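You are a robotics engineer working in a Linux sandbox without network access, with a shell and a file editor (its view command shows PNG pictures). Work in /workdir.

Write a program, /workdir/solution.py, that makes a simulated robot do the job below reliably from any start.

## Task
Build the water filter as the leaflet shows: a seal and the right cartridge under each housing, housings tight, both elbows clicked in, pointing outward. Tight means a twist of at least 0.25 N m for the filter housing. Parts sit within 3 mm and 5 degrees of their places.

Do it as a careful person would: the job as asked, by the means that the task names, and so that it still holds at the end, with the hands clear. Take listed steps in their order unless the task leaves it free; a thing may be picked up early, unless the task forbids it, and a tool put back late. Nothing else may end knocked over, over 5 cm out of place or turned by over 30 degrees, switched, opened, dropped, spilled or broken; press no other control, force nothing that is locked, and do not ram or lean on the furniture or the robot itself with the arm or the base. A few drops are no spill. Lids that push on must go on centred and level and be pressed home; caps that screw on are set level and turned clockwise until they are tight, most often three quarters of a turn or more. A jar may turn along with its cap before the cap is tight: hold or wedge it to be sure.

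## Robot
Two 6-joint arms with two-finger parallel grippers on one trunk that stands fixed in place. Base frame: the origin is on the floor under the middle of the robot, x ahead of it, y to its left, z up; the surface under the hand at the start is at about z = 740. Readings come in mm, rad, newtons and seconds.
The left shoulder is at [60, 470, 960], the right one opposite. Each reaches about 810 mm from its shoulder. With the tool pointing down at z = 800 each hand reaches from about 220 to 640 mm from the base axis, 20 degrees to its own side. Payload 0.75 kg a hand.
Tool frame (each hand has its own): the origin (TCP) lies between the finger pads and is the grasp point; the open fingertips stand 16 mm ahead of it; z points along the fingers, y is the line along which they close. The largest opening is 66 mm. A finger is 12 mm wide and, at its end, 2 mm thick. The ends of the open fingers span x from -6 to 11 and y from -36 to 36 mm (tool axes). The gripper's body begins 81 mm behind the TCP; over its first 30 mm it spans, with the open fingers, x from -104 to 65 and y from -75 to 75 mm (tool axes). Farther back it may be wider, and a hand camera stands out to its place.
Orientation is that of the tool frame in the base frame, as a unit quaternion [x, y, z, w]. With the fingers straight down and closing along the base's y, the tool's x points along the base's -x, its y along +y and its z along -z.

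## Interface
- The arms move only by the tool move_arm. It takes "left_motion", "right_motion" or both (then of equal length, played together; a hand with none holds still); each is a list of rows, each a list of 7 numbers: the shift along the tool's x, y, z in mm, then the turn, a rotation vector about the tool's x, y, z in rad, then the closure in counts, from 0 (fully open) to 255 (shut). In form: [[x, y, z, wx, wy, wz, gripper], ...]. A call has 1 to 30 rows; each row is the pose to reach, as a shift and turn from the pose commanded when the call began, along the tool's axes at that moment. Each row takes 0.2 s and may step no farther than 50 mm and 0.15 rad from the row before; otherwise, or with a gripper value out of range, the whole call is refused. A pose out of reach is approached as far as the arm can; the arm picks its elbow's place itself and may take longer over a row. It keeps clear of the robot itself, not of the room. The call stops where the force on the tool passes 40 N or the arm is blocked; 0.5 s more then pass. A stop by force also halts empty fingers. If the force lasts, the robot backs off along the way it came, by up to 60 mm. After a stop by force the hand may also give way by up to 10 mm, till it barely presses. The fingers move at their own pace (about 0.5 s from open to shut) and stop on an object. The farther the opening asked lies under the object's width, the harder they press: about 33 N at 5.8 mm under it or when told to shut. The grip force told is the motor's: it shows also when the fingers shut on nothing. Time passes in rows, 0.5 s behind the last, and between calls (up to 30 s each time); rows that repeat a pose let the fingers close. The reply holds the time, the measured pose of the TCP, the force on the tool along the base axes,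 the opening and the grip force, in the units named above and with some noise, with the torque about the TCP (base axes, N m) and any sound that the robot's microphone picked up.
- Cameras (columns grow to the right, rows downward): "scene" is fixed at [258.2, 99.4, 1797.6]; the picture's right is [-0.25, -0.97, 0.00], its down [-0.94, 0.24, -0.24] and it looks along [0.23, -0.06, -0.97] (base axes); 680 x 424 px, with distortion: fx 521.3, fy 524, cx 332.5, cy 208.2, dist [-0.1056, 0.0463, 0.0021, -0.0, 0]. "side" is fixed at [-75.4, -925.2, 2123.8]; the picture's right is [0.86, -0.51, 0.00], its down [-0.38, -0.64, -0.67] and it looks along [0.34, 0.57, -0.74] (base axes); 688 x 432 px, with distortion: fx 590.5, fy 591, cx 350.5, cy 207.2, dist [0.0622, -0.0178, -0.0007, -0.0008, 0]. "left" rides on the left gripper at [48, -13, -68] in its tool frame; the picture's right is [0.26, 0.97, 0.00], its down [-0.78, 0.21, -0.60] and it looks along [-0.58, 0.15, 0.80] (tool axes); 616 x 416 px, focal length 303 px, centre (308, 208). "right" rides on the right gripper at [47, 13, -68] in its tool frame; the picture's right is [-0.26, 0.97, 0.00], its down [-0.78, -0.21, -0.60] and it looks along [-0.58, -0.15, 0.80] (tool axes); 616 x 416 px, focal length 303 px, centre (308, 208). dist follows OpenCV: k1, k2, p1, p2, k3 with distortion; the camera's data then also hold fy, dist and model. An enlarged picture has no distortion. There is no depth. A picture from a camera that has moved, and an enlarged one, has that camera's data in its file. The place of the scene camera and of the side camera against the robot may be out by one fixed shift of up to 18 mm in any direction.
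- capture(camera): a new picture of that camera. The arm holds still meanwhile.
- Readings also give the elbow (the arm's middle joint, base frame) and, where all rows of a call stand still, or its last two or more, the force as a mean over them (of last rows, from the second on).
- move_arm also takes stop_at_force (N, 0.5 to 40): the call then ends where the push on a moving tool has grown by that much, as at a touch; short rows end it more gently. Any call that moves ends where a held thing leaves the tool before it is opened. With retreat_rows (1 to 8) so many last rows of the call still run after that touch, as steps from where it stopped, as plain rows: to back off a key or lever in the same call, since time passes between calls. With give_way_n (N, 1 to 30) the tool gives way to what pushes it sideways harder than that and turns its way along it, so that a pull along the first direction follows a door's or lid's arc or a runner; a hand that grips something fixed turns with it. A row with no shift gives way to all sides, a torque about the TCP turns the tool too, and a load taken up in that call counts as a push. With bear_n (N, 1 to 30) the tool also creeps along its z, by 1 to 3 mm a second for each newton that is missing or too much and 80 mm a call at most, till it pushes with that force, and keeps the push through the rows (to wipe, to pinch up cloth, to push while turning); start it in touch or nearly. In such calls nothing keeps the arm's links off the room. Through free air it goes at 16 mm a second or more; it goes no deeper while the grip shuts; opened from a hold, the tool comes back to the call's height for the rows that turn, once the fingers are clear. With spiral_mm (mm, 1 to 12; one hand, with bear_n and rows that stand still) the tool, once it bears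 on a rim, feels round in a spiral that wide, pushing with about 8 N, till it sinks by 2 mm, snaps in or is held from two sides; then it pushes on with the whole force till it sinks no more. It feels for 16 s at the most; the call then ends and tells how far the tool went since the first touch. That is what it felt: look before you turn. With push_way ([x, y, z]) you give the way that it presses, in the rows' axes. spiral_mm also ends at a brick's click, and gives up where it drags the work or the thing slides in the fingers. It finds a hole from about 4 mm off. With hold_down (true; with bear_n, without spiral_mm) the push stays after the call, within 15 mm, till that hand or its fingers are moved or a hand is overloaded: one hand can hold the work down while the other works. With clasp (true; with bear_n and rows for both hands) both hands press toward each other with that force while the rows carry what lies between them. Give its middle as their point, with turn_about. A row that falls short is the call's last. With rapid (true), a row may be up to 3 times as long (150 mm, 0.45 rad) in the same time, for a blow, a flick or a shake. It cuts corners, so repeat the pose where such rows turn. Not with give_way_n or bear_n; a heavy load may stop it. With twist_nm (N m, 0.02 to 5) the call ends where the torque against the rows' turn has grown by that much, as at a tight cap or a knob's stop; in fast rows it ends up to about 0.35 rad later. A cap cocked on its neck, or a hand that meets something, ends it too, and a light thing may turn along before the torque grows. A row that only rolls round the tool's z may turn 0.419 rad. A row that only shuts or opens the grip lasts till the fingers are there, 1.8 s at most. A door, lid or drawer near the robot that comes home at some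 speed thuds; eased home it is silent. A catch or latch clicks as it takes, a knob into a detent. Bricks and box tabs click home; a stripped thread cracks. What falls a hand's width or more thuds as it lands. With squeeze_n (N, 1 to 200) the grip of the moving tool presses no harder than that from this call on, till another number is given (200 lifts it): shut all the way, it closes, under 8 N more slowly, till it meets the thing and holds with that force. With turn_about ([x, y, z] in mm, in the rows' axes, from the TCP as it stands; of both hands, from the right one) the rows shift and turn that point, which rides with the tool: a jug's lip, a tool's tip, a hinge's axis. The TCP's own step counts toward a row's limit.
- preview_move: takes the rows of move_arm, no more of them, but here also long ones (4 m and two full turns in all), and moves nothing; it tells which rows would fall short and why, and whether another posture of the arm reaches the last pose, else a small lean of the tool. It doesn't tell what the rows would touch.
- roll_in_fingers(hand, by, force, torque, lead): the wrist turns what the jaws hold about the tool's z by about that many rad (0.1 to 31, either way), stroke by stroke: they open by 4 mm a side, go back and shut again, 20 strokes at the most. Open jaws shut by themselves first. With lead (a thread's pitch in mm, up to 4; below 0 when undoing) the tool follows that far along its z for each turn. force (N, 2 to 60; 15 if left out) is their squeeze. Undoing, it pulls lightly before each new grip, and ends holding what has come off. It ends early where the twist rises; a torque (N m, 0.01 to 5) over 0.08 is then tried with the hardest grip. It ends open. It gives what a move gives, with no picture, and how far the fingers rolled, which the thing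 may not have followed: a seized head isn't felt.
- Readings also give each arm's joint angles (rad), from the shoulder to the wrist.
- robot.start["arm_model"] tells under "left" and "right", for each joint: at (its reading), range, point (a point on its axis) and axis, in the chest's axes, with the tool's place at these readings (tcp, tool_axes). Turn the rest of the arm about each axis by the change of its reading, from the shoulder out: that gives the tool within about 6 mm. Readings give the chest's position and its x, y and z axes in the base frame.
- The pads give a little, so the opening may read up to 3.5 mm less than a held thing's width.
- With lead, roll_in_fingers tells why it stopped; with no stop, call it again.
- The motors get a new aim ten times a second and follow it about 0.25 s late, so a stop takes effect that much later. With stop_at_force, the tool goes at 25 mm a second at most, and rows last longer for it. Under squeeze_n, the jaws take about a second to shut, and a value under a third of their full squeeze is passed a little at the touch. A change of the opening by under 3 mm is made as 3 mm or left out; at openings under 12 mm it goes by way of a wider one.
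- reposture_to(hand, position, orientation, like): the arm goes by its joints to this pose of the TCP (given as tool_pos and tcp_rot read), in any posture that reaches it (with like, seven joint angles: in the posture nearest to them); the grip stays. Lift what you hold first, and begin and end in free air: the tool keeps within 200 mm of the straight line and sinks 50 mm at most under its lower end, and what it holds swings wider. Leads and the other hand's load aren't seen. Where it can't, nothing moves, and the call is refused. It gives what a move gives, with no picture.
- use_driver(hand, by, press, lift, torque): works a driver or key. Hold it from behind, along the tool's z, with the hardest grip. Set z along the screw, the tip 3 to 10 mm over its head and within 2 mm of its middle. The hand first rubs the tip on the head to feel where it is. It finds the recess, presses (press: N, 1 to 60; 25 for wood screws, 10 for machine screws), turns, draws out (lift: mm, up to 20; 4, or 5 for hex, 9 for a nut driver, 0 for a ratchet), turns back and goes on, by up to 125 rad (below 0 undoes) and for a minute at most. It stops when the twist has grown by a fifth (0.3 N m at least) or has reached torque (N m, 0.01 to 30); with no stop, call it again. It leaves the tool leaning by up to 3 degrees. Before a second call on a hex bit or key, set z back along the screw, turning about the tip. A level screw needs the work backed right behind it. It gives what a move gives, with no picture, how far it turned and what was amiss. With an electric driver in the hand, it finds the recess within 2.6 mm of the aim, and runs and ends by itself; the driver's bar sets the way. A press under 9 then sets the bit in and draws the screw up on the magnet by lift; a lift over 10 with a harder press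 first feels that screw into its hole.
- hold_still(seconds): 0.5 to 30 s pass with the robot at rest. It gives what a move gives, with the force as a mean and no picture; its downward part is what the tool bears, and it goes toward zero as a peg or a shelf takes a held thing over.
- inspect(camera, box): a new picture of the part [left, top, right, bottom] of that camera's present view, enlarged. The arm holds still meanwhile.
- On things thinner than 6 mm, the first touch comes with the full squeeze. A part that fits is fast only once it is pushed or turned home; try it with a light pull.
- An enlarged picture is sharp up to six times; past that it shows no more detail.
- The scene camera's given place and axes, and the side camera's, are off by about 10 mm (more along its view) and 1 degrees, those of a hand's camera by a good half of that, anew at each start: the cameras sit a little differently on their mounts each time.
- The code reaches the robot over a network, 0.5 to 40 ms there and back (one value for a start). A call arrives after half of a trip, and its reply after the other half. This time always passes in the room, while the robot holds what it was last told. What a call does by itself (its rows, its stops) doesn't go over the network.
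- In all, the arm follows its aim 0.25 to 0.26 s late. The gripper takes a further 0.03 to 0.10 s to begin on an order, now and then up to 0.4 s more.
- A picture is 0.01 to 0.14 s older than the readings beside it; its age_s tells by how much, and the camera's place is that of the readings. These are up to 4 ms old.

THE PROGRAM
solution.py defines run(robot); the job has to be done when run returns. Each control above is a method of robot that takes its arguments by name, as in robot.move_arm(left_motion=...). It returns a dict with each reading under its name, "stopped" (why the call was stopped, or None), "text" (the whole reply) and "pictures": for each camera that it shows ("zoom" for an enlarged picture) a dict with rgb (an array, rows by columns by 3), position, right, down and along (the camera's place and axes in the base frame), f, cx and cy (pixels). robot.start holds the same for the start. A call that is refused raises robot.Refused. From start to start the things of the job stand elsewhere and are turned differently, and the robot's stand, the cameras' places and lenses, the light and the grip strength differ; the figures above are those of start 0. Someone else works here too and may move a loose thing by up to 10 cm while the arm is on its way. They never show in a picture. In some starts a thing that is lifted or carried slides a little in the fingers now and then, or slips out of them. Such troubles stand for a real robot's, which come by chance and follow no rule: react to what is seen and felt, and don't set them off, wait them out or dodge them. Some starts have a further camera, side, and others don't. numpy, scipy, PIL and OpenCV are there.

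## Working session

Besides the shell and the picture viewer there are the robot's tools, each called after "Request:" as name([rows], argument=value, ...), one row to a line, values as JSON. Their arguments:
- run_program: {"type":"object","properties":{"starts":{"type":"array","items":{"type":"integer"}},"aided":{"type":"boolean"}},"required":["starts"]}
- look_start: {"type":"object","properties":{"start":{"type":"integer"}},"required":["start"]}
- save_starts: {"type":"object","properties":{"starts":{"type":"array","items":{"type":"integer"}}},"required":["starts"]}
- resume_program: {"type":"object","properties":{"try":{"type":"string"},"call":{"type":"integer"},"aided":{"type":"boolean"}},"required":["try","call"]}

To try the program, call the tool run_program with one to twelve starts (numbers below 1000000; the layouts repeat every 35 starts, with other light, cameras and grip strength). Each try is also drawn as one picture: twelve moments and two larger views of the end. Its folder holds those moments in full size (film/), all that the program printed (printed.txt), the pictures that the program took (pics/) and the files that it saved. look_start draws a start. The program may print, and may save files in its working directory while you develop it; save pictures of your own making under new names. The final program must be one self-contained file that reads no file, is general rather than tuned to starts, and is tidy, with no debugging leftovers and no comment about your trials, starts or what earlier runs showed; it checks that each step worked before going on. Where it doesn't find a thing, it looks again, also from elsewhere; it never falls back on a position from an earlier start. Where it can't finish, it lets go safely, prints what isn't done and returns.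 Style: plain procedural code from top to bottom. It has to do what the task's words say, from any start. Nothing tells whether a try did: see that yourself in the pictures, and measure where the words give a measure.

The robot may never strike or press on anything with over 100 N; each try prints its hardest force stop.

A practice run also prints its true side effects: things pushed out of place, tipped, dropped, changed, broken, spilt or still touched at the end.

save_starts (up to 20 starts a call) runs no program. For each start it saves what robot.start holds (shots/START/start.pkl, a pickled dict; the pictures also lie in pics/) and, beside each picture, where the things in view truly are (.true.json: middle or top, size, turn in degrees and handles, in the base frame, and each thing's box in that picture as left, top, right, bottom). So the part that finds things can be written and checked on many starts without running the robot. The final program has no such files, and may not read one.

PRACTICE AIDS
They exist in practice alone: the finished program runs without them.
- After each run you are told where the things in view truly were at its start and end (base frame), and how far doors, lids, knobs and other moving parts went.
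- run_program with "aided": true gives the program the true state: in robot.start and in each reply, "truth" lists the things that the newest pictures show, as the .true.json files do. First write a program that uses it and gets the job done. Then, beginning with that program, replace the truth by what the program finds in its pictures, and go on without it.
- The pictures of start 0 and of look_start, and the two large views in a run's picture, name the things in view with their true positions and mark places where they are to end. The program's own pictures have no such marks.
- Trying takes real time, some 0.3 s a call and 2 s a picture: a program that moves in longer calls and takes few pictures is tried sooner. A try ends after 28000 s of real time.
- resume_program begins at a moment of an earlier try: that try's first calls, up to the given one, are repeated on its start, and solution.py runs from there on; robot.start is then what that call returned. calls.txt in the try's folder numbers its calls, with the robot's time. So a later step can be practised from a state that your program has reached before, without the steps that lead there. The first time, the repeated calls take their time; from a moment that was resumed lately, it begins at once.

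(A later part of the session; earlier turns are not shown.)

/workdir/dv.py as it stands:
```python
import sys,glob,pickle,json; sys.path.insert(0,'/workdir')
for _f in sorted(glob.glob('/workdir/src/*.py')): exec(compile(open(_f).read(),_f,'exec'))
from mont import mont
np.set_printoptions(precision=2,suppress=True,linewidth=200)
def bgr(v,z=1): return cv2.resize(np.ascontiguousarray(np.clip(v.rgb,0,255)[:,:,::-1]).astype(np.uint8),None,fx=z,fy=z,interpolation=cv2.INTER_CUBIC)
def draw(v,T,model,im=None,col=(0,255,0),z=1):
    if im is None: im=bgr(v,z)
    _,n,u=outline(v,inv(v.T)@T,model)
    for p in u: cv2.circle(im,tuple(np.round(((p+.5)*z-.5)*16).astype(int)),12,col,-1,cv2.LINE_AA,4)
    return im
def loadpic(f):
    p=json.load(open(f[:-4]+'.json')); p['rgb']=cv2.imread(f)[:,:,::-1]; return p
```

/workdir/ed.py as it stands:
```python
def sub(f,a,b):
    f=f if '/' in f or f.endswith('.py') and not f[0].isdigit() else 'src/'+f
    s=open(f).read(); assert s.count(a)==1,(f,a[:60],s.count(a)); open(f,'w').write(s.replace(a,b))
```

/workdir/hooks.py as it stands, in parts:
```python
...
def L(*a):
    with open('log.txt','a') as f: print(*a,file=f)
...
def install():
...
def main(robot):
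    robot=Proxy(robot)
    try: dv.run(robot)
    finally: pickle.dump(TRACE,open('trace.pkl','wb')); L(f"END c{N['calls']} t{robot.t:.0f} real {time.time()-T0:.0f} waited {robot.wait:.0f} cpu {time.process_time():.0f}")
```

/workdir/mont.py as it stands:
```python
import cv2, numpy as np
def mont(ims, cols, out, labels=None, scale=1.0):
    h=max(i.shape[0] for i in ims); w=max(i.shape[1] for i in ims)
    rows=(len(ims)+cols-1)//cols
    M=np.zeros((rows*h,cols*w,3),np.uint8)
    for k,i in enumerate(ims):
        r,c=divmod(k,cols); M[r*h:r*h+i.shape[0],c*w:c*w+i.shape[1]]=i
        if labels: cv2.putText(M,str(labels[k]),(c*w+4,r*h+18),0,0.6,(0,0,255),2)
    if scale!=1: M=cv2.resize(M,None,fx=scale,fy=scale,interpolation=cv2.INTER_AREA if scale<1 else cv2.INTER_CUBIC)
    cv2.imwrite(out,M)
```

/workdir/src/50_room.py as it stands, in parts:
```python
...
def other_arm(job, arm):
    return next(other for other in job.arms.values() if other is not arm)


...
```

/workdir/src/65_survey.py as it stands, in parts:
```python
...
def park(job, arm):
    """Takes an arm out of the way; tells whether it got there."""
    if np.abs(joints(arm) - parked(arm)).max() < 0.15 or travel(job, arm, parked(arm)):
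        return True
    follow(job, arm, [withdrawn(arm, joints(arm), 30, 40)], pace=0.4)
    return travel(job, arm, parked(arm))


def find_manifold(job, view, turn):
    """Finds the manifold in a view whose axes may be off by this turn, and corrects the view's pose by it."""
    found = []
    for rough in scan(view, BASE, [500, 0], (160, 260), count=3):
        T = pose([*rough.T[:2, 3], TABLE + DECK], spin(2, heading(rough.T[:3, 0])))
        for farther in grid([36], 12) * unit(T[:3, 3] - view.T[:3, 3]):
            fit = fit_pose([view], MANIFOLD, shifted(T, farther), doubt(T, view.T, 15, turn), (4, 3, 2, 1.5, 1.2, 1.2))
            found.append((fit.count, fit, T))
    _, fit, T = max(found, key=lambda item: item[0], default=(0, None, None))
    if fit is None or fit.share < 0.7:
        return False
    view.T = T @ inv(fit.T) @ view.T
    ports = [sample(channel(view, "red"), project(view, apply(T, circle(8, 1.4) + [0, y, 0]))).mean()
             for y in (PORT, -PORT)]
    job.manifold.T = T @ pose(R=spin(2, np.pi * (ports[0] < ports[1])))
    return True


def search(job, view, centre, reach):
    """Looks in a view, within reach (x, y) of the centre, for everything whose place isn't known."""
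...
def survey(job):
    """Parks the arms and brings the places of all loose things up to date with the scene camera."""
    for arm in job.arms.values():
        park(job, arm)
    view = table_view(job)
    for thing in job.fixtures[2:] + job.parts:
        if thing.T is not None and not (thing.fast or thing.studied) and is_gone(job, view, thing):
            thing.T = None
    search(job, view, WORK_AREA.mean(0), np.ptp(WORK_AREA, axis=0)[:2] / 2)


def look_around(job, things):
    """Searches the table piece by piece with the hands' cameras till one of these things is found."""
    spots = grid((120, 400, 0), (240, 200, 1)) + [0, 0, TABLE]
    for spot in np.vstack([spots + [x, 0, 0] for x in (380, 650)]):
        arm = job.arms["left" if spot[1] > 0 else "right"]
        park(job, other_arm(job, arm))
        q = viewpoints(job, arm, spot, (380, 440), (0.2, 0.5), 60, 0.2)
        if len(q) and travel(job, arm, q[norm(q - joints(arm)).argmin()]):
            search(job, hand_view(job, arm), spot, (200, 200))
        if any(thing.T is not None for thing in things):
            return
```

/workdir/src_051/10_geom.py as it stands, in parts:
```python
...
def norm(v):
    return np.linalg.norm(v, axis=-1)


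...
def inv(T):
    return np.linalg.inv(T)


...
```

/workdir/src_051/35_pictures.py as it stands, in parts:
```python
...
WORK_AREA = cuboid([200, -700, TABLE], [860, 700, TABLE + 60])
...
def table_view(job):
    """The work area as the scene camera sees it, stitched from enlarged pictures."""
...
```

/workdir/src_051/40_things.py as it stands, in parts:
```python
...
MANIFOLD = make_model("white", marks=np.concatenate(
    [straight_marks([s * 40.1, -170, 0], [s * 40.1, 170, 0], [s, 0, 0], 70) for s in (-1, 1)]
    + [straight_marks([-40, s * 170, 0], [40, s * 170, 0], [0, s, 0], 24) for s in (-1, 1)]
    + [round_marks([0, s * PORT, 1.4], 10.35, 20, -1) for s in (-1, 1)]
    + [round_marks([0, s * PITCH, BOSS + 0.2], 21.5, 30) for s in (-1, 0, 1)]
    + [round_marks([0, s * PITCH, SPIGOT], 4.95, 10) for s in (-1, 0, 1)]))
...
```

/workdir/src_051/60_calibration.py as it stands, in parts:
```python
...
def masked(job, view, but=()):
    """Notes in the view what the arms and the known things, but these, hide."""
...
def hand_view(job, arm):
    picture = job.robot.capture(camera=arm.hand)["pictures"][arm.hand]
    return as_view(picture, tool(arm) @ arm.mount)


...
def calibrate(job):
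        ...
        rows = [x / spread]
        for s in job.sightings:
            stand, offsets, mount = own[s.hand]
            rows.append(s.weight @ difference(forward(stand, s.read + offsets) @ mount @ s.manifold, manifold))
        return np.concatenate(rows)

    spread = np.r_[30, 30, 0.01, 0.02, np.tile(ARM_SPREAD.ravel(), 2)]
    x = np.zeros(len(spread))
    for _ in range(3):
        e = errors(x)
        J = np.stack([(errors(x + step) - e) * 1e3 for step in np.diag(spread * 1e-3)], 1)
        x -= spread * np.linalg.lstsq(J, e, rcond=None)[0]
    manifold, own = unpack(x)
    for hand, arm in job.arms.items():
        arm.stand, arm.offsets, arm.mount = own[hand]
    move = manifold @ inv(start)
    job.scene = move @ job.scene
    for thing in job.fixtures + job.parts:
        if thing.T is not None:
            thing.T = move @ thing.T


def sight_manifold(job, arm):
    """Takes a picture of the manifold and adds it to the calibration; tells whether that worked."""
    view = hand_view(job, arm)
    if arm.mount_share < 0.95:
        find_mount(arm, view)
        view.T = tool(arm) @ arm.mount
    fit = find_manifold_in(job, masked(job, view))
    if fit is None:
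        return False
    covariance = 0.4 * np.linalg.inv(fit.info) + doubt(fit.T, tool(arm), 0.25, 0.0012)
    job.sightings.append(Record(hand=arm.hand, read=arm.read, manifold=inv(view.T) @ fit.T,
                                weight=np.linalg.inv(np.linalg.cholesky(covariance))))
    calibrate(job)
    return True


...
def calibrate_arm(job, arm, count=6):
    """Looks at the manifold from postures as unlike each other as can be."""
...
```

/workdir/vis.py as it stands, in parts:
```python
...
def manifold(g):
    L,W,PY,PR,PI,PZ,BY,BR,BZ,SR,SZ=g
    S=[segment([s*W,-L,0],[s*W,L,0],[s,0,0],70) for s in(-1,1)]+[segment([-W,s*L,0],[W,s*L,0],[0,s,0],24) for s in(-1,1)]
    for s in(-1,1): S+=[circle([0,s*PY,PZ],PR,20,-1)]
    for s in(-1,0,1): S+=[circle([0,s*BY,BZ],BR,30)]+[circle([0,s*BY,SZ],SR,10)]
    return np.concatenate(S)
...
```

View /workdir/v/m.jpg

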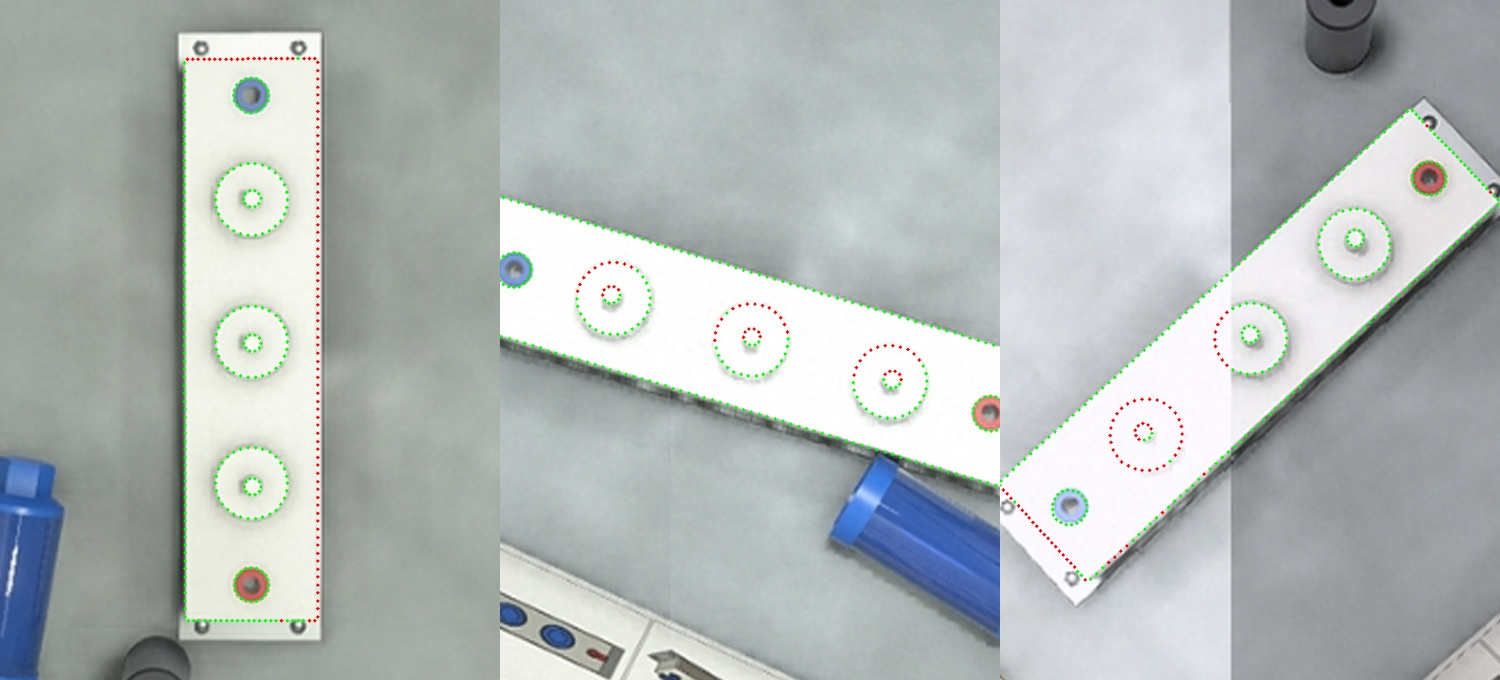

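```bash
cd /workdir; cat > t_m5.py <<'EOF'
from dv import *
from multiprocessing import Pool
def one(d):
    fs=sorted(glob.glob(d+'/pics/*_zoom.png'),key=lambda f:int(f.split('/')[-1].split('_')[0]))
    sc=json.load(open(d+'/pics/000_scene.json'))
    groups={}
    for f in fs:
        j=json.load(open(f[:-4]+'.json'))
        if norm(np.array(j['position'])-sc['position'])<1:
            groups.setdefault((round(j['cx']),round(j['cy'])),[]).append(f)
    out=[]
    for k,g in groups.items():
        m=np.array([np.median(cv2.imread(f)) for f in g[:8]])
        out.append('%d..%d'%(m.min(),m.max()))
    return d[5:],len(fs),out
ds=sorted(glob.glob('runs/051_*')+glob.glob('runs/040_*'))
with Pool(2) as p:
    for r in p.imap(one,ds): print(*r)
EOF
python t_m5.py | tr -d "'"; ls runs/040_start20/pics | head -30; cat runs/040_start20/pics/004_zoom.json
```

```text
040_start14 129 [64..64, 122..122, 97..97, 143..143, 51..51, 110..110, 98..100, 145..146]
040_start17 83 [118..118, 138..138, 119..119, 108..109, 130..131, 120..120]
040_start20 129 [104..104, 191..191, 163..163, 147..147, 147..147, 175..175, 81..81, 165..167, 163..164, 146..150, 146..150, 175..175]
040_start21 142 [93..93, 168..168, 155..155, 139..139, 139..139, 172..172, 72..72, 111..124, 154..154, 138..140, 137..139, 169..169]
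040_start23 74 [125..125, 126..126, 124..124, 121..121, 126..127, 126..126]
040_start24 90 [161..161, 174..174, 94..94, 164..164, 161..161, 176..177, 90..93, 164..168]
040_start26 91 [118..118, 116..116, 113..113, 109..109, 117..118, 116..118, 112..113, 97..108]
040_start27 124 [111..111, 67..67, 144..144, 110..110, 110..111, 60..60, 143..144, 109..110]
040_start28 122 [146..146, 150..150, 140..140, 133..133, 146..146, 150..150, 140..140, 122..124]
040_start29 124 [140..140, 121..121, 122..122, 70..70, 155..156, 128..130, 122..123, 69..70]
040_start30 100 [125..125, 129..129, 128..128, 126..126, 125..126, 128..130, 126..126, 124..125]
040_start31 90 [147..147, 129..129, 137..138, 80..81, 154..155, 133..137]
051_start1000 103 [132..152, 107..116, 117..117, 71..71, 116..116, 70..70]
051_start1001 102 [145..158, 121..129, 130..131, 111..117]
051_start1002 126 [108..108, 131..131, 140..140, 57..57, 94..94, 92..92, 99..99, 124..125, 142..142, 56..56, 95..97, 92..92]
051_start1003 18 [133..140, 126..130, 111..111, 106..106, 118..118, 57..58]
051_start1004 91 [126..126, 144..144, 63..63, 130..130, 125..126, 151..151, 62..63, 130..133]
051_start1005 70 [151..151, 144..144, 161..161, 155..155, 151..151, 156..157]
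051_start1006 95 [144..144, 119..119, 130..130, 76..76, 155..155, 124..127, 129..129, 74..75]
051_start1007 100 [135..135, 142..142, 120..120, 126..126, 132..133, 142..142, 117..123, 129..130]
051_start1008 92 [144..144, 157..157, 139..139, 144..144, 158..159, 141..142]
051_start1009 99 [163..163, 140..140, 141..141, 81..81, 184..185, 149..151, 141..142, 82..83]
051_start1010 101 [127..127, 121..121, 126..126, 82..82, 134..135, 126..128, 125..126, 82..82]
051_start1011 90 [175..175, 166..166, 170..170, 105..105, 174..177, 168..172, 169..170, 106..106]
000_left.json
000_left.png
000_right.json
000_right.png
000_scene.json
000_scene.png
000_side.json
000_side.png
004_zoom.json
004_zoom.png
005_zoom.json
005_zoom.png
006_zoom.json
006_zoom.png
007_zoom.json
007_zoom.png
008_zoom.json
008_zoom.png
009_zoom.json
009_zoom.png
012_left.json
012_left.png
014_left.json
014_left.png
017_left.json
017_left.png
022_left.json
022_left.png
026_left.json
026_left.png
{"position": [601.5, -72.3, 1880.7], "right": [0.6776, 0.7354, 0.0], "down": [0.7297, -0.6724, -0.124], "along": [-0.0912, 0.084, -0.9923], "f": 923.0, "cx": 673.6, "cy": 558.9, "age_s": 0.039}
```

```bash
cd /workdir; python - <<'EOF'
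from ed import sub
sub('65_survey.py','if fit is None or fit.share < 0.7:','if fit is None or fit.share < 0.5:')
EOF
for r in 037 038 040 042; do for d in runs/${r}_*; do echo -n "${d:5} "; grep -m1 '^search1 ' $d/log.txt | python -c "
import sys,re
s=sys.stdin.read(); l=eval(s[s.index('['):]) if s else []
print(' '.join(n[:3]+':'+(str(v[1]) if v else 'NONE') for n,v in l))"; done; done
```

```text
037_start15 lea:0.83 boa:0.72 hou:0.77 hou:0.75 hou:0.73 sed:0.6 car:0.8 sof:0.74 red:0.68 blu:0.49 sea:0.72 sea:0.72 sea:0.7
037_start18 lea:0.84 boa:0.72 hou:0.76 hou:0.75 hou:0.72 sed:0.75 car:0.78 sof:0.73 red:0.66 blu:0.64 sea:0.73 sea:0.72 sea:0.7
037_start19 lea:0.81 boa:0.71 hou:0.77 hou:0.75 hou:0.73 sed:0.59 car:0.79 sof:0.75 red:0.68 blu:0.66 sea:0.75 sea:0.75 sea:0.73
037_start22 lea:0.82 boa:0.67 hou:0.74 hou:0.74 hou:0.72 sed:0.72 car:0.53 sof:0.74 red:0.53 blu:0.54 sea:0.65 sea:0.65 sea:0.63
037_start23 lea:0.84 boa:0.72 hou:0.77 hou:0.77 hou:0.74 sed:0.7 car:0.74 sof:0.72 red:0.71 blu:0.52 sea:0.73 sea:0.72 sea:0.71
037_start28 lea:0.85 boa:0.74 hou:0.78 hou:0.77 hou:0.75 sed:0.64 car:0.8 sof:0.75 red:0.68 blu:0.68 sea:0.75 sea:0.75 sea:0.75
037_start32 lea:0.84 boa:0.67 hou:0.75 hou:0.74 hou:0.72 sed:0.67 car:0.65 sof:0.68 red:0.44 blu:0.66 sea:0.65 sea:0.65 sea:0.64
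037_start33 lea:0.84 boa:0.73 hou:0.78 hou:0.78 hou:0.76 sed:0.59 car:0.77 sof:0.74 red:0.69 blu:0.6 sea:0.77 sea:0.76 sea:0.74
037_start34 lea:0.81 boa:0.71 hou:0.75 hou:0.74 hou:0.73 sed:0.69 car:0.68 sof:0.72 red:0.64 blu:0.67 sea:0.73 sea:0.72 sea:0.7
037_start37 lea:0.8 boa:0.71 hou:0.78 hou:0.77 hou:0.76 sed:0.66 car:0.69 sof:0.74 red:0.7 blu:0.67 sea:0.75 sea:0.74 sea:0.73
037_start60 lea:0.81 boa:0.73 hou:0.74 hou:0.74 hou:0.72 sed:0.58 car:0.78 sof:0.76 red:0.71 blu:0.67 sea:0.76 sea:0.76 sea:0.74
037_start9 lea:0.84 boa:0.71 hou:0.78 hou:0.76 hou:0.74 sed:0.58 car:0.82 sof:0.74 red:0.56 blu:0.6 sea:0.76 sea:0.76 sea:0.76
038_start10 lea:0.75 boa:0.66 hou:0.75 hou:0.74 hou:0.74 sed:0.63 car:0.72 sof:0.75 red:0.71 blu:0.65 sea:0.77 sea:0.75 sea:0.75
038_start11 lea:0.84 boa:0.74 hou:0.78 hou:0.77 hou:0.75 sed:0.59 car:0.83 sof:0.75 red:0.7 blu:0.69 sea:0.79 sea:0.78 sea:0.78
038_start12 lea:0.82 boa:0.71 hou:0.78 hou:0.77 hou:0.77 sed:0.65 car:0.67 sof:0.74 red:0.54 blu:0.64 sea:0.74 sea:0.73 sea:0.71
038_start13 lea:0.85 boa:0.71 hou:0.77 hou:0.75 hou:0.74 sed:0.67 car:0.7 sof:0.75 red:0.51 blu:0.68 sea:0.75 sea:0.75 sea:0.74
038_start14 lea:0.82 boa:0.69 hou:0.75 hou:0.75 hou:0.71 sed:0.68 car:0.67 sof:0.72 red:0.66 blu:0.54 sea:0.77 sea:0.76 sea:0.75
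038_start16 lea:0.83 boa:0.71 hou:0.81 hou:0.77 hou:0.72 sed:0.64 car:0.51 sof:0.65 red:0.57 blu:0.56 sea:0.67 sea:0.66 sea:0.64
038_start28 lea:0.85 boa:0.74 hou:0.78 hou:0.77 hou:0.75 sed:0.64 car:0.8 sof:0.75 red:0.68 blu:0.68 sea:0.75 sea:0.75 sea:0.75
038_start3 lea:0.84 boa:0.74 hou:0.79 hou:0.78 hou:0.75 sed:0.64 car:0.8 sof:0.76 red:0.7 blu:0.69 sea:0.77 sea:0.77 sea:0.76
038_start5 lea:0.85 boa:0.74 hou:0.76 hou:0.76 hou:0.75 sed:0.63 car:0.77 sof:0.74 red:0.63 blu:0.67 sea:0.73 sea:0.73 sea:0.73
038_start6 lea:0.83 boa:0.72 hou:0.75 hou:0.74 hou:0.73 sed:0.63 car:0.71 sof:0.73 red:0.67 blu:0.54 sea:0.67 sea:0.67 sea:0.67
038_start7 lea:0.84 boa:0.68 hou:0.74 hou:0.74 hou:0.71 sed:0.52 car:0.82 sof:0.74 red:0.64 blu:0.66 sea:0.76 sea:0.76 sea:0.75
038_start8 lea:0.83 boa:0.72 hou:0.76 hou:0.75 hou:0.74 sed:0.67 car:0.63 sof:0.71 red:0.66 blu:0.64 sea:0.67 sea:0.65 sea:0.64
040_start14 lea:0.82 boa:0.69 hou:0.75 hou:0.75 hou:0.71 sed:0.68 car:0.67 sof:0.72 red:0.66 blu:0.54 sea:0.77 sea:0.76 sea:0.75
040_start17 lea:0.74 boa:0.72 hou:0.75 hou:0.75 hou:0.74 sed:0.69 car:0.71 sof:0.74 red:0.66 blu:0.58 sea:0.67 sea:0.67 sea:0.65
040_start20 lea:0.81 boa:0.64 hou:0.78 hou:0.77 hou:0.75 sed:0.66 car:0.62 sof:0.67 red:0.57 blu:0.69 sea:0.76 sea:0.75 sea:0.74
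040_start21 lea:0.83 boa:0.69 hou:0.76 hou:0.76 hou:0.74 sed:0.66 car:0.71 sof:0.72 red:0.7 blu:0.68 sea:0.76 sea:0.75 sea:0.73
040_start23 lea:0.84 boa:0.72 hou:0.77 hou:0.77 hou:0.74 sed:0.7 car:0.74 sof:0.72 red:0.71 blu:0.52 sea:0.73 sea:0.72 sea:0.71
040_start24 lea:0.83 boa:0.74 hou:0.79 hou:0.78 hou:0.73 sed:0.66 car:0.63 sof:0.73 red:0.71 blu:0.62 sea:0.75 sea:0.74 sea:0.72
040_start26 lea:0.84 boa:0.73 hou:0.75 hou:0.72 hou:0.7 sed:0.7 car:0.78 sof:0.74 red:0.58 blu:0.69 sea:0.73 sea:0.73 sea:0.72
040_start27 lea:0.82 boa:0.71 hou:0.75 hou:0.75 hou:0.72 sed:0.64 car:0.72 sof:0.73 red:0.68 blu:0.65 sea:0.77 sea:0.77 sea:0.76
040_start28 lea:0.85 boa:0.74 hou:0.78 hou:0.77 hou:0.75 sed:0.64 car:0.8 sof:0.75 red:0.68 blu:0.68 sea:0.75 sea:0.75 sea:0.75
040_start29 lea:0.83 boa:0.72 hou:0.76 hou:0.74 hou:0.74 sed:0.67 car:0.7 sof:0.72 red:0.58 blu:0.53 sea:0.71 sea:0.71 sea:0.68
040_start30 lea:0.82 boa:0.73 hou:0.77 hou:0.76 hou:0.76 sed:0.66 car:0.55 sof:0.76 red:0.69 blu:0.58 sea:0.75 sea:0.75 sea:0.74
040_start31 lea:0.84 boa:0.71 hou:0.76 hou:0.76 hou:0.76 sed:0.64 car:0.7 sof:0.73 red:0.59 blu:0.55 sea:0.71 sea:0.7 sea:0.69
042_start101 lea:0.83 boa:0.68 hou:0.74 hou:0.73 hou:0.72 sed:0.66 car:0.6 sof:0.7 red:0.65 blu:0.54 sea:0.74 sea:0.72 sea:0.72
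042_start112 lea:0.77 boa:0.69 hou:0.77 hou:0.76 hou:0.75 sed:0.68 car:0.55 sof:0.74 red:0.69 blu:0.58 sea:0.72 sea:0.71 sea:0.7
042_start123 lea:0.83 boa:0.73 hou:0.77 hou:0.76 hou:0.74 sed:0.65 car:0.7 sof:0.74 red:0.66 blu:0.64 sea:0.72 sea:0.72 sea:0.68
042_start134 lea:0.82 boa:0.73 hou:0.75 hou:0.75 hou:0.75 sed:0.6 car:0.79 sof:0.74 red:0.59 blu:0.54 sea:0.71 sea:0.7 sea:0.69
042_start145 lea:0.85 boa:0.72 hou:0.75 hou:0.74 hou:0.73 sed:0.64 car:0.69 sof:0.71 red:0.59 blu:0.65 sea:0.72 sea:0.72 sea:0.69
042_start156 lea:0.83 boa:0.7 hou:0.74 hou:0.74 hou:0.71 sed:0.63 car:0.69 sof:0.66 red:0.6 blu:0.5 sea:0.68 sea:0.67 sea:0.67
042_start167 lea:0.84 boa:0.73 hou:0.76 hou:0.75 hou:0.71 sed:0.58 car:0.83 sof:0.77 red:0.7 blu:0.7 sea:0.76 sea:0.76 sea:0.75
042_start178 lea:0.83 boa:0.72 hou:0.77 hou:0.76 hou:0.75 sed:0.65 car:0.65 sof:0.73 red:0.68 blu:0.66 sea:0.69 sea:0.68 sea:0.67
042_start21 lea:0.83 boa:0.69 hou:0.76 hou:0.76 hou:0.74 sed:0.65 car:0.71 sof:0.72 red:0.7 blu:0.68 sea:0.76 sea:0.75 sea:0.73
042_start27 lea:0.82 boa:0.71 hou:0.75 hou:0.75 hou:0.72 sed:0.64 car:0.72 sof:0.73 red:0.68 blu:0.65 sea:0.77 sea:0.77 sea:0.76
042_start28 lea:0.85 boa:0.74 hou:0.78 hou:0.77 hou:0.76 sed:0.64 car:0.8 sof:0.75 red:0.68 blu:0.68 sea:0.75 sea:0.75 sea:0.75
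042_start29 lea:0.83 boa:0.72 hou:0.76 hou:0.75 hou:0.74 sed:0.67 car:0.7 sof:0.72 red:0.58 blu:0.53 sea:0.71 sea:0.71 sea:0.68
```

```bash
cd /workdir; for r in 037 038 040 042; do for d in runs/${r}_*; do c=$(grep '^calibrate' $d/log.txt | tail -1 | sed 's/calibrate c\([0-9]*\).*/\1/'); n=$(head -$c $d/calls.txt | grep -c capture); m=$(grep '^calibrate' $d/log.txt | sed 's/.*mount \([0-9.]*\).* \([0-9]*\)$/\1:\2/' | tr '\n' ' '); echo -n "${d:14}:$n ($m) "; done; echo; done; head -12 runs/051_start1008/calls.txt | cut -c1-150
```

```text
15:13 (1.00:6 0.99:6 ) 18:12 (1.00:6 1.00:6 ) 19:13 (1.00:6 1.00:6 ) 22:12 (1.00:6 1.00:6 ) 23:15 (1.00:6 1.00:6 ) 28:13 (1.00:6 0.99:6 ) 32:13 (1.00:6 0.99:6 ) 33:12 (1.00:6 0.99:6 ) 34:12 (1.00:6 1.00:6 ) 37:13 (1.00:6 0.99:6 ) 60:12 (0.98:6 1.00:6 ) 9:13 (1.00:6 1.00:6 ) 
10:13 (1.00:6 1.00:6 ) 11:12 (1.00:6 1.00:6 ) 12:12 (0.96:6 1.00:6 ) 13:13 (0.99:6 0.99:6 ) 14:13 (0.97:6 1.00:6 ) 16:12 (1.00:6 1.00:6 ) 28:13 (1.00:6 0.99:6 ) 3:12 (0.99:6 1.00:6 ) 5:12 (1.00:6 0.99:6 ) 6:12 (1.00:6 0.99:6 ) 7:12 (1.00:6 1.00:6 ) 8:12 (1.00:6 1.00:6 ) 
14:13 (0.97:6 1.00:6 ) 17:12 (1.00:6 0.99:6 ) 20:14 (1.00:6 1.00:6 ) 21:12 (0.99:6 1.00:6 ) 23:12 (1.00:6 1.00:6 ) 24:12 (0.97:6 1.00:6 ) 26:12 (1.00:6 1.00:6 ) 27:13 (0.98:6 1.00:6 ) 28:13 (1.00:6 0.99:6 ) 29:13 (1.00:6 1.00:6 ) 30:13 (1.00:6 1.00:6 ) 31:13 (0.99:6 1.00:6 ) 
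101:12 (0.98:6 1.00:6 ) 112:12 (1.00:6 0.96:6 ) 123:12 (1.00:6 1.00:6 ) 134:13 (1.00:6 0.99:6 ) 145:12 (1.00:6 1.00:6 ) 156:12 (1.00:6 1.00:6 ) 167:12 (1.00:6 0.99:6 ) 178:12 (1.00:6 1.00:6 ) 21:14 (0.99:6 1.00:6 ) 27:12 (0.98:6 1.00:6 ) 28:12 (1.00:6 0.99:6 ) 29:13 (1.00:6 1.00:6 ) 
1 2.6 s move_arm
2 6.5 s move_arm
3 6.5 s inspect
4 6.5 s inspect
5 6.5 s inspect
6 40.8 s move_arm
7 40.8 s capture
8 44.1 s move_arm
9 44.1 s capture
10 48.6 s move_arm
11 48.6 s capture
12 54.9 s move_arm
```

```bash
cd /workdir; cat src/70_grasps.py | head -5; grep -n "job.scene\|job.manifold.T" src/*.py | cut -c1-150; cat full.py build.sh
```

```text
# ---------------------------------------------------------------- grasps and plans

BACK = 55.0      # from how far the fingers come in along their own axis
src/35_pictures.py:18:    whole = as_view(job.robot.start["pictures"]["scene"], job.scene)
src/60_calibration.py:48:    T, eye = job.manifold.T, view.T[:3, 3]
src/60_calibration.py:58:    start = job.manifold.T
src/60_calibration.py:83:    job.scene = move @ job.scene
src/60_calibration.py:124:        target = apply(job.manifold.T, [0, -30 * SIDE[arm.hand], 0])
src/65_survey.py:47:    job.manifold.T = T @ pose(R=spin(2, np.pi * (ports[0] < ports[1])))
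src/70_grasps.py:109:    spots = grid((60, 300, 0), 30) + np.r_[job.manifold.T[0, 3] - 175, 0, TABLE]
src/80_handling.py:99:    T = job.manifold.T
src/85_housings.py:87:    if housing.T[2, 3] - job.manifold.T[2, 3] < THREAD_END + 3:
src/90_main.py:12:        return Record(stage=stage, kind=kind, seat=job.manifold.T @ pose([0, y, z], spin(2, turn)), part=None, tries=0,
src/90_main.py:86:    for part in sorted(in_the_way or free, key=lambda p: (len(p.failed) // 2, norm(middle(p) - job.manifold.T[:3, 3]))):
import sys; sys.path.insert(0,'/workdir')
import hooks
hooks.install()
def run(robot): hooks.main(robot)
cat src/*.py > solution.py; python -m py_compile solution.py && awk 'length>120{print FILENAME":"FNR": "length}' src/*.py; wc -l solution.py
```

```bash
cd /workdir; python - <<'EOF'
from ed import sub
sub('65_survey.py','''    _, fit, T = max(found, key=lambda item: item[0], default=(0, None, None))
    if fit is None or fit.share < 0.5:
''','''    count, fit, T = max(found, key=lambda item: item[0], default=(0, None, None))
    if count < 0.6 * len(MANIFOLD.marks):
''')
sub('65_survey.py','''            search(job, hand_view(job, arm), spot, (200, 200))
''','''            view = hand_view(job, arm)
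            if job.manifold.T is None:
                find_manifold(job, masked(job, view), 0.08)
            else:
                search(job, view, spot, (200, 200))
''')
sub('60_calibration.py','''    move = manifold @ inv(start)
    job.scene = move @ job.scene
    for thing in job.fixtures + job.parts:
        if thing.T is not None:
            thing.T = move @ thing.T
''','''    job.manifold.T = manifold
    if job.scene is not None:    # that camera's pose came from the manifold, so all that it saw moves along
        move = manifold @ inv(start)
        job.scene = move @ job.scene
        for thing in job.fixtures[1:] + job.parts:
            if thing.T is not None:
                thing.T = move @ thing.T
''')
sub('90_main.py','''    for _ in range(3):
        view = table_view(job)
        if find_manifold(job, view):
            search(job, view, WORK_AREA.mean(0), np.ptp(WORK_AREA, axis=0)[:2] / 2)
            return all(calibrate_arm(job, arm) and park(job, arm) for arm in job.arms.values())
    return False
''','''    view = table_view(job)
    if find_manifold(job, view, 0.015):
        job.scene = view.T
    search(job, view, WORK_AREA.mean(0), np.ptp(WORK_AREA, axis=0)[:2] / 2)
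    if job.manifold.T is None:
        look_around(job, [job.manifold])
    if job.manifold.T is None:
        return False
    return all(park(job, other_arm(job, arm)) and calibrate_arm(job, arm) for arm in job.arms.values())
''')
EOF
cat > solution.py <<'EOF'
import sys; sys.path.insert(0,'/workdir')
import hooks, dv
hooks.install()
real=dv.find_manifold
def blind(job,view,turn):
    if turn<0.05: return False
    r=real(job,view,turn); hooks.L('hand find',r,r and job.manifold.T[:3,3].round()); return r
dv.find_manifold=blind
def run(robot): hooks.main(robot)
EOF
grep -n "def look_at_seat" -A22 src/80_handling.py
```

```text
196:def look_at_seat(job, part, seat):
197-    """Looks how a part sits on its seat; tells whether it is there or close by.
198-
199-    Where the first view is unclear or shows the part amiss, it looks from other sides.
200-    """
201-    points = apply(seat, surface_points(part.kind))
202-    arms = sorted(job.arms.values(), key=lambda arm: norm(tool(arm)[:3, 3] - seat[:3, 3]))
203-    part.T = seat
204-    for k, arm in enumerate([arms[0], arms[0], arms[1]]):
205-        if k:
206-            park(job, other_arm(job, arm))
207-        if (look_out(job, arm, points.mean(0), part, afresh=k > 0, steep=part.kind in ELBOWS)
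208-                and sight_on_seat(close_view(job, arm, points, [part]), part, seat)
209-                and (k > 0 or part.kind in ELBOWS or is_home(part, seat))):
210-            return True
211-    return study(job, part, middle(part))
212-
213-
214-# ---------------------------------------------------------------- picking up and putting down
215-
216-def holds(arm):
217-    return max(arm.grasp.width - 6, 1.5) < arm.width < arm.grasp.width + 4
218-
```

```bash
cd /workdir; cat > solution.py <<'EOF'
import sys,os; sys.path.insert(0,'/workdir')
import hooks, dv
hooks.install()
real=dv.find_manifold
def blind(job,view,turn):
    if turn<0.05: return False
    r=real(job,view,turn); hooks.L('hand find',r,r and job.manifold.T[:3,3].round()); return r
if os.getcwd().endswith(('1009','start20')): dv.find_manifold=blind
def run(robot): hooks.main(robot)
EOF
```

```text
(no output)
```

Request:
run_program(starts=[1003,1006,1009,20])

```text
start 1003: the program ran to its end; ended at 1679 s after 1019 calls; force stops 0; side effects: none; picture: runs/052_start1003/film.png
truly, at the start (base frame, mm): seal ring middle [529.0, -228.0, 760.0], turned -67.0 degrees; sediment cartridge middle [457.0, 461.0, 791.0], turned 68.0 degrees; seal ring middle [564.0, -310.0, 760.0], turned -67.0 degrees; carbon cartridge middle [439.0, 192.0, 791.0], turned -161.0 degrees; seal ring middle [605.0, -244.0, 760.0], turned -67.0 degrees; softener cartridge middle [422.0, 282.0, 791.0], turned -58.0 degrees; filter housing middle [655.0, 172.0, 769.0], turned 99.0 degrees; filter housing middle [633.0, 307.0, 811.0], turned -101.0 degrees; filter housing middle [625.0, 447.0, 811.0], turned -106.0 degrees; red elbow middle [740.0, -443.0, 749.0], turned -162.0 degrees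; blue elbow middle [705.0, -359.0, 755.0], turned 18.0 degrees
truly, at the end (base frame, mm): seal ring middle [530.0, 135.0, 782.0], turned -29.0 degrees; seal ring middle [530.0, -36.0, 782.0], turned -49.0 degrees; carbon cartridge middle [531.0, 50.0, 843.0], turned 146.0 degrees; seal ring middle [530.0, 50.0, 782.0], turned -64.0 degrees; softener cartridge middle [530.0, -37.0, 843.0], turned -20.0 degrees; filter housing middle [530.0, 50.0, 855.0], turned -160.0 degrees; filter housing middle [530.0, -35.0, 855.0], turned -177.0 degrees; filter housing middle [530.0, 135.0, 855.0], turned -152.0 degrees; red elbow middle [530.0, 206.0, 789.0], turned -92.0 degrees; blue elbow middle [530.0, -106.0, 789.0], turned -90.0 degrees
The filter is built.

start 1006: the program ran to its end; ended at 1469 s after 841 calls; force stops 1, the hardest at 55 N; side effects: none; picture: runs/052_start1006/film.png
truly, at the start (base frame, mm): seal ring middle [544.0, -304.0, 760.0], turned -87.0 degrees; sediment cartridge middle [402.0, 292.0, 791.0], turned 99.0 degrees; seal ring middle [549.0, -394.0, 760.0], turned -87.0 degrees; carbon cartridge middle [521.0, 178.0, 791.0], turned 87.0 degrees; seal ring middle [610.0, -346.0, 760.0], turned -87.0 degrees; softener cartridge middle [490.0, 246.0, 791.0], turned -83.0 degrees; filter housing middle [640.0, 158.0, 769.0], turned 75.0 degrees; filter housing middle [688.0, 249.0, 811.0], turned -88.0 degrees; filter housing middle [601.0, 344.0, 769.0], turned -151.0 degrees; red elbow middle [344.0, -495.0, 749.0], turned -84.0 degrees; blue elbow middle [451.0, -490.0, 749.0], turned -118.0 degrees; parts board middle [582.0, -379.0, 750.0], turned -87.0 degrees
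truly, at the end (base frame, mm): seal ring middle [480.0, 35.0, 782.0], turned -14.0 degrees; sediment cartridge middle [480.0, 35.0, 843.0], turned 114.0 degrees; seal ring middle [480.0, -135.0, 782.0], turned -47.0 degrees; carbon cartridge middle [480.0, -50.0, 843.0], turned 53.0 degrees; seal ring middle [480.0, -50.0, 782.0], turned -31.0 degrees; softener cartridge middle [479.0, -135.0, 843.0], turned -46.0 degrees; filter housing middle [480.0, -135.0, 855.0], turned -176.0 degrees; filter housing middle [480.0, -50.0, 855.0], turned -104.0 degrees; filter housing middle [480.0, 35.0, 855.0], turned 75.0 degrees; red elbow middle [480.0, 106.0, 789.0], turned -90.0 degrees; blue elbow middle [480.0, -206.0, 789.0], turned -89.0 degrees
The filter is built.

start 1009: the program ran to its end; ended at 9 s after 6 calls; force stops 0; side effects: none; picture: runs/052_start1009/film.png
truly, at the start (base frame, mm): seal ring middle [493.0, -150.0, 760.0], turned -90.0 degrees; sediment cartridge middle [399.0, 467.0, 791.0], turned -37.0 degrees; seal ring middle [492.0, -240.0, 760.0], turned -90.0 degrees; carbon cartridge middle [355.0, 356.0, 791.0], turned -166.0 degrees; seal ring middle [556.0, -196.0, 760.0], turned -90.0 degrees; softener cartridge middle [541.0, 458.0, 791.0], turned -87.0 degrees; filter housing middle [596.0, 118.0, 769.0], turned 127.0 degrees; filter housing middle [578.0, 339.0, 769.0], turned 124.0 degrees; filter housing middle [673.0, 385.0, 811.0], turned -128.0 degrees; red elbow middle [468.0, -380.0, 749.0], turned -39.0 degrees; blue elbow middle [676.0, -326.0, 749.0], turned 85.0 degrees; parts board middle [525.0, -228.0, 750.0], turned -90.0 degrees
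truly, at the end (base frame, mm): seal ring middle [493.0, -150.0, 760.0], turned -90.0 degrees; sediment cartridge middle [399.0, 467.0, 791.0], turned -37.0 degrees; seal ring middle [492.0, -240.0, 760.0], turned -90.0 degrees; carbon cartridge middle [355.0, 356.0, 791.0], turned -166.0 degrees; seal ring middle [556.0, -196.0, 760.0], turned -90.0 degrees; softener cartridge middle [541.0, 458.0, 791.0], turned -87.0 degrees; filter housing middle [596.0, 118.0, 769.0], turned 127.0 degrees; filter housing middle [578.0, 339.0, 769.0], turned 124.0 degrees; filter housing middle [673.0, 385.0, 811.0], turned -128.0 degrees; red elbow middle [468.0, -380.0, 749.0], turned -39.0 degrees; blue elbow middle [676.0, -326.0, 749.0], turned 85.0 degrees
Nothing is built: the manifold could not be measured.

start 20: the program ran to its end; ended at 8 s after 8 calls; force stops 0; side effects: none; picture: runs/052_start20/film.png
truly, at the start (base frame, mm): seal ring middle [435.0, -289.0, 760.0], turned -88.0 degrees; sediment cartridge middle [420.0, 416.0, 791.0], turned -104.0 degrees; seal ring middle [438.0, -379.0, 760.0], turned -88.0 degrees; carbon cartridge middle [371.0, 174.0, 791.0], turned -14.0 degrees; seal ring middle [500.0, -332.0, 760.0], turned -88.0 degrees; softener cartridge middle [343.0, 237.0, 791.0], turned -93.0 degrees; filter housing middle [594.0, 188.0, 769.0], turned -166.0 degrees; filter housing middle [567.0, 274.0, 769.0], turned 3.0 degrees; filter housing middle [646.0, 390.0, 769.0], turned 121.0 degrees; red elbow middle [397.0, -467.0, 753.0], turned 150.0 degrees; blue elbow middle [735.0, -387.0, 749.0], turned -150.0 degrees; parts board middle [471.0, -365.0, 750.0], turned -88.0 degrees
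truly, at the end (base frame, mm): seal ring middle [435.0, -289.0, 760.0], turned -88.0 degrees; sediment cartridge middle [420.0, 416.0, 791.0], turned -104.0 degrees; seal ring middle [438.0, -379.0, 760.0], turned -88.0 degrees; carbon cartridge middle [371.0, 174.0, 791.0], turned -14.0 degrees; seal ring middle [500.0, -332.0, 760.0], turned -88.0 degrees; softener cartridge middle [343.0, 237.0, 791.0], turned -93.0 degrees; filter housing middle [594.0, 188.0, 769.0], turned -166.0 degrees; filter housing middle [567.0, 274.0, 769.0], turned 3.0 degrees; filter housing middle [646.0, 390.0, 769.0], turned 121.0 degrees; red elbow middle [397.0, -467.0, 753.0], turned 150.0 degrees; blue elbow middle [735.0, -387.0, 749.0], turned -150.0 degrees
Nothing is built: the manifold could not be measured.
```

```bash
cd /workdir; python - <<'EOF'
from ed import sub
sub('65_survey.py','(0.2, 0.5), 60, 0.2)','(0.2, 0.5), 55, 0.2)')
EOF
grep -n "viewpoints(" src/*.py; grep -n "#" runs/052_start1006/log.txt | grep -v "twist\|torque" | cut -c1-220 | head -20; python rep.py 052 | cut -c1-220 | head -40
```

```text
src/60_calibration.py:107:def viewpoints(job, arm, target, distances, tilts, room=30, over=0.38):
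src/60_calibration.py:128:            q = viewpoints(job, arm, target, (200, 260, 320), (0.15, 0.5, 0.85))
src/60_calibration.py:130:            q = viewpoints(job, arm, target, (340, 380), (0.3, 0.5), 55)
src/65_survey.py:102:        q = viewpoints(job, arm, spot, (380, 440), (0.2, 0.5), 55, 0.2)
src/80_handling.py:75:    q = viewpoints(job, arm, target, (200, 260, 330, 420), (0.1, 0.4, 0.7), 30, 0.15)
277:   # 716  ['heard: snap']
287:   # 738 stopped in row 2 (right hand): the force on the tool passed its limit at 55 N (the readings are from after the stop) []
322:   # 830  ['heard: snap']
052_start20 look_around8 |END c8 t8 real 118 waited 14 cpu 56
052_start1003 |seal-inl@45 via |seal-inl2@75 |seal-mid@106 |seal-out@142 |soft-out@173 |carb-mid@218 fit16:0.32 fit17:0.20 study224! PICK224 |carb-mid2@231 fit18:0.05 fit19:0.46 study238! PICK238 |carb-mid3@245 |sedi-inl
052_start1006 |seal-inl@41 |seal-mid@71 |seal-out@100 |soft-out@130 |carb-mid@168 |sedi-inl@205 |hous-out@253 via fit22:0.53 |hous-out2@282 n0.74 |hous-mid@382 n0.72 |hous-inl@493 n0.74 |redE-inl@599 via |redE-inl2@627 |
052_start1009 MISSING:board look_around6 |END c6 t8 real 111 waited 13 cpu 51
```

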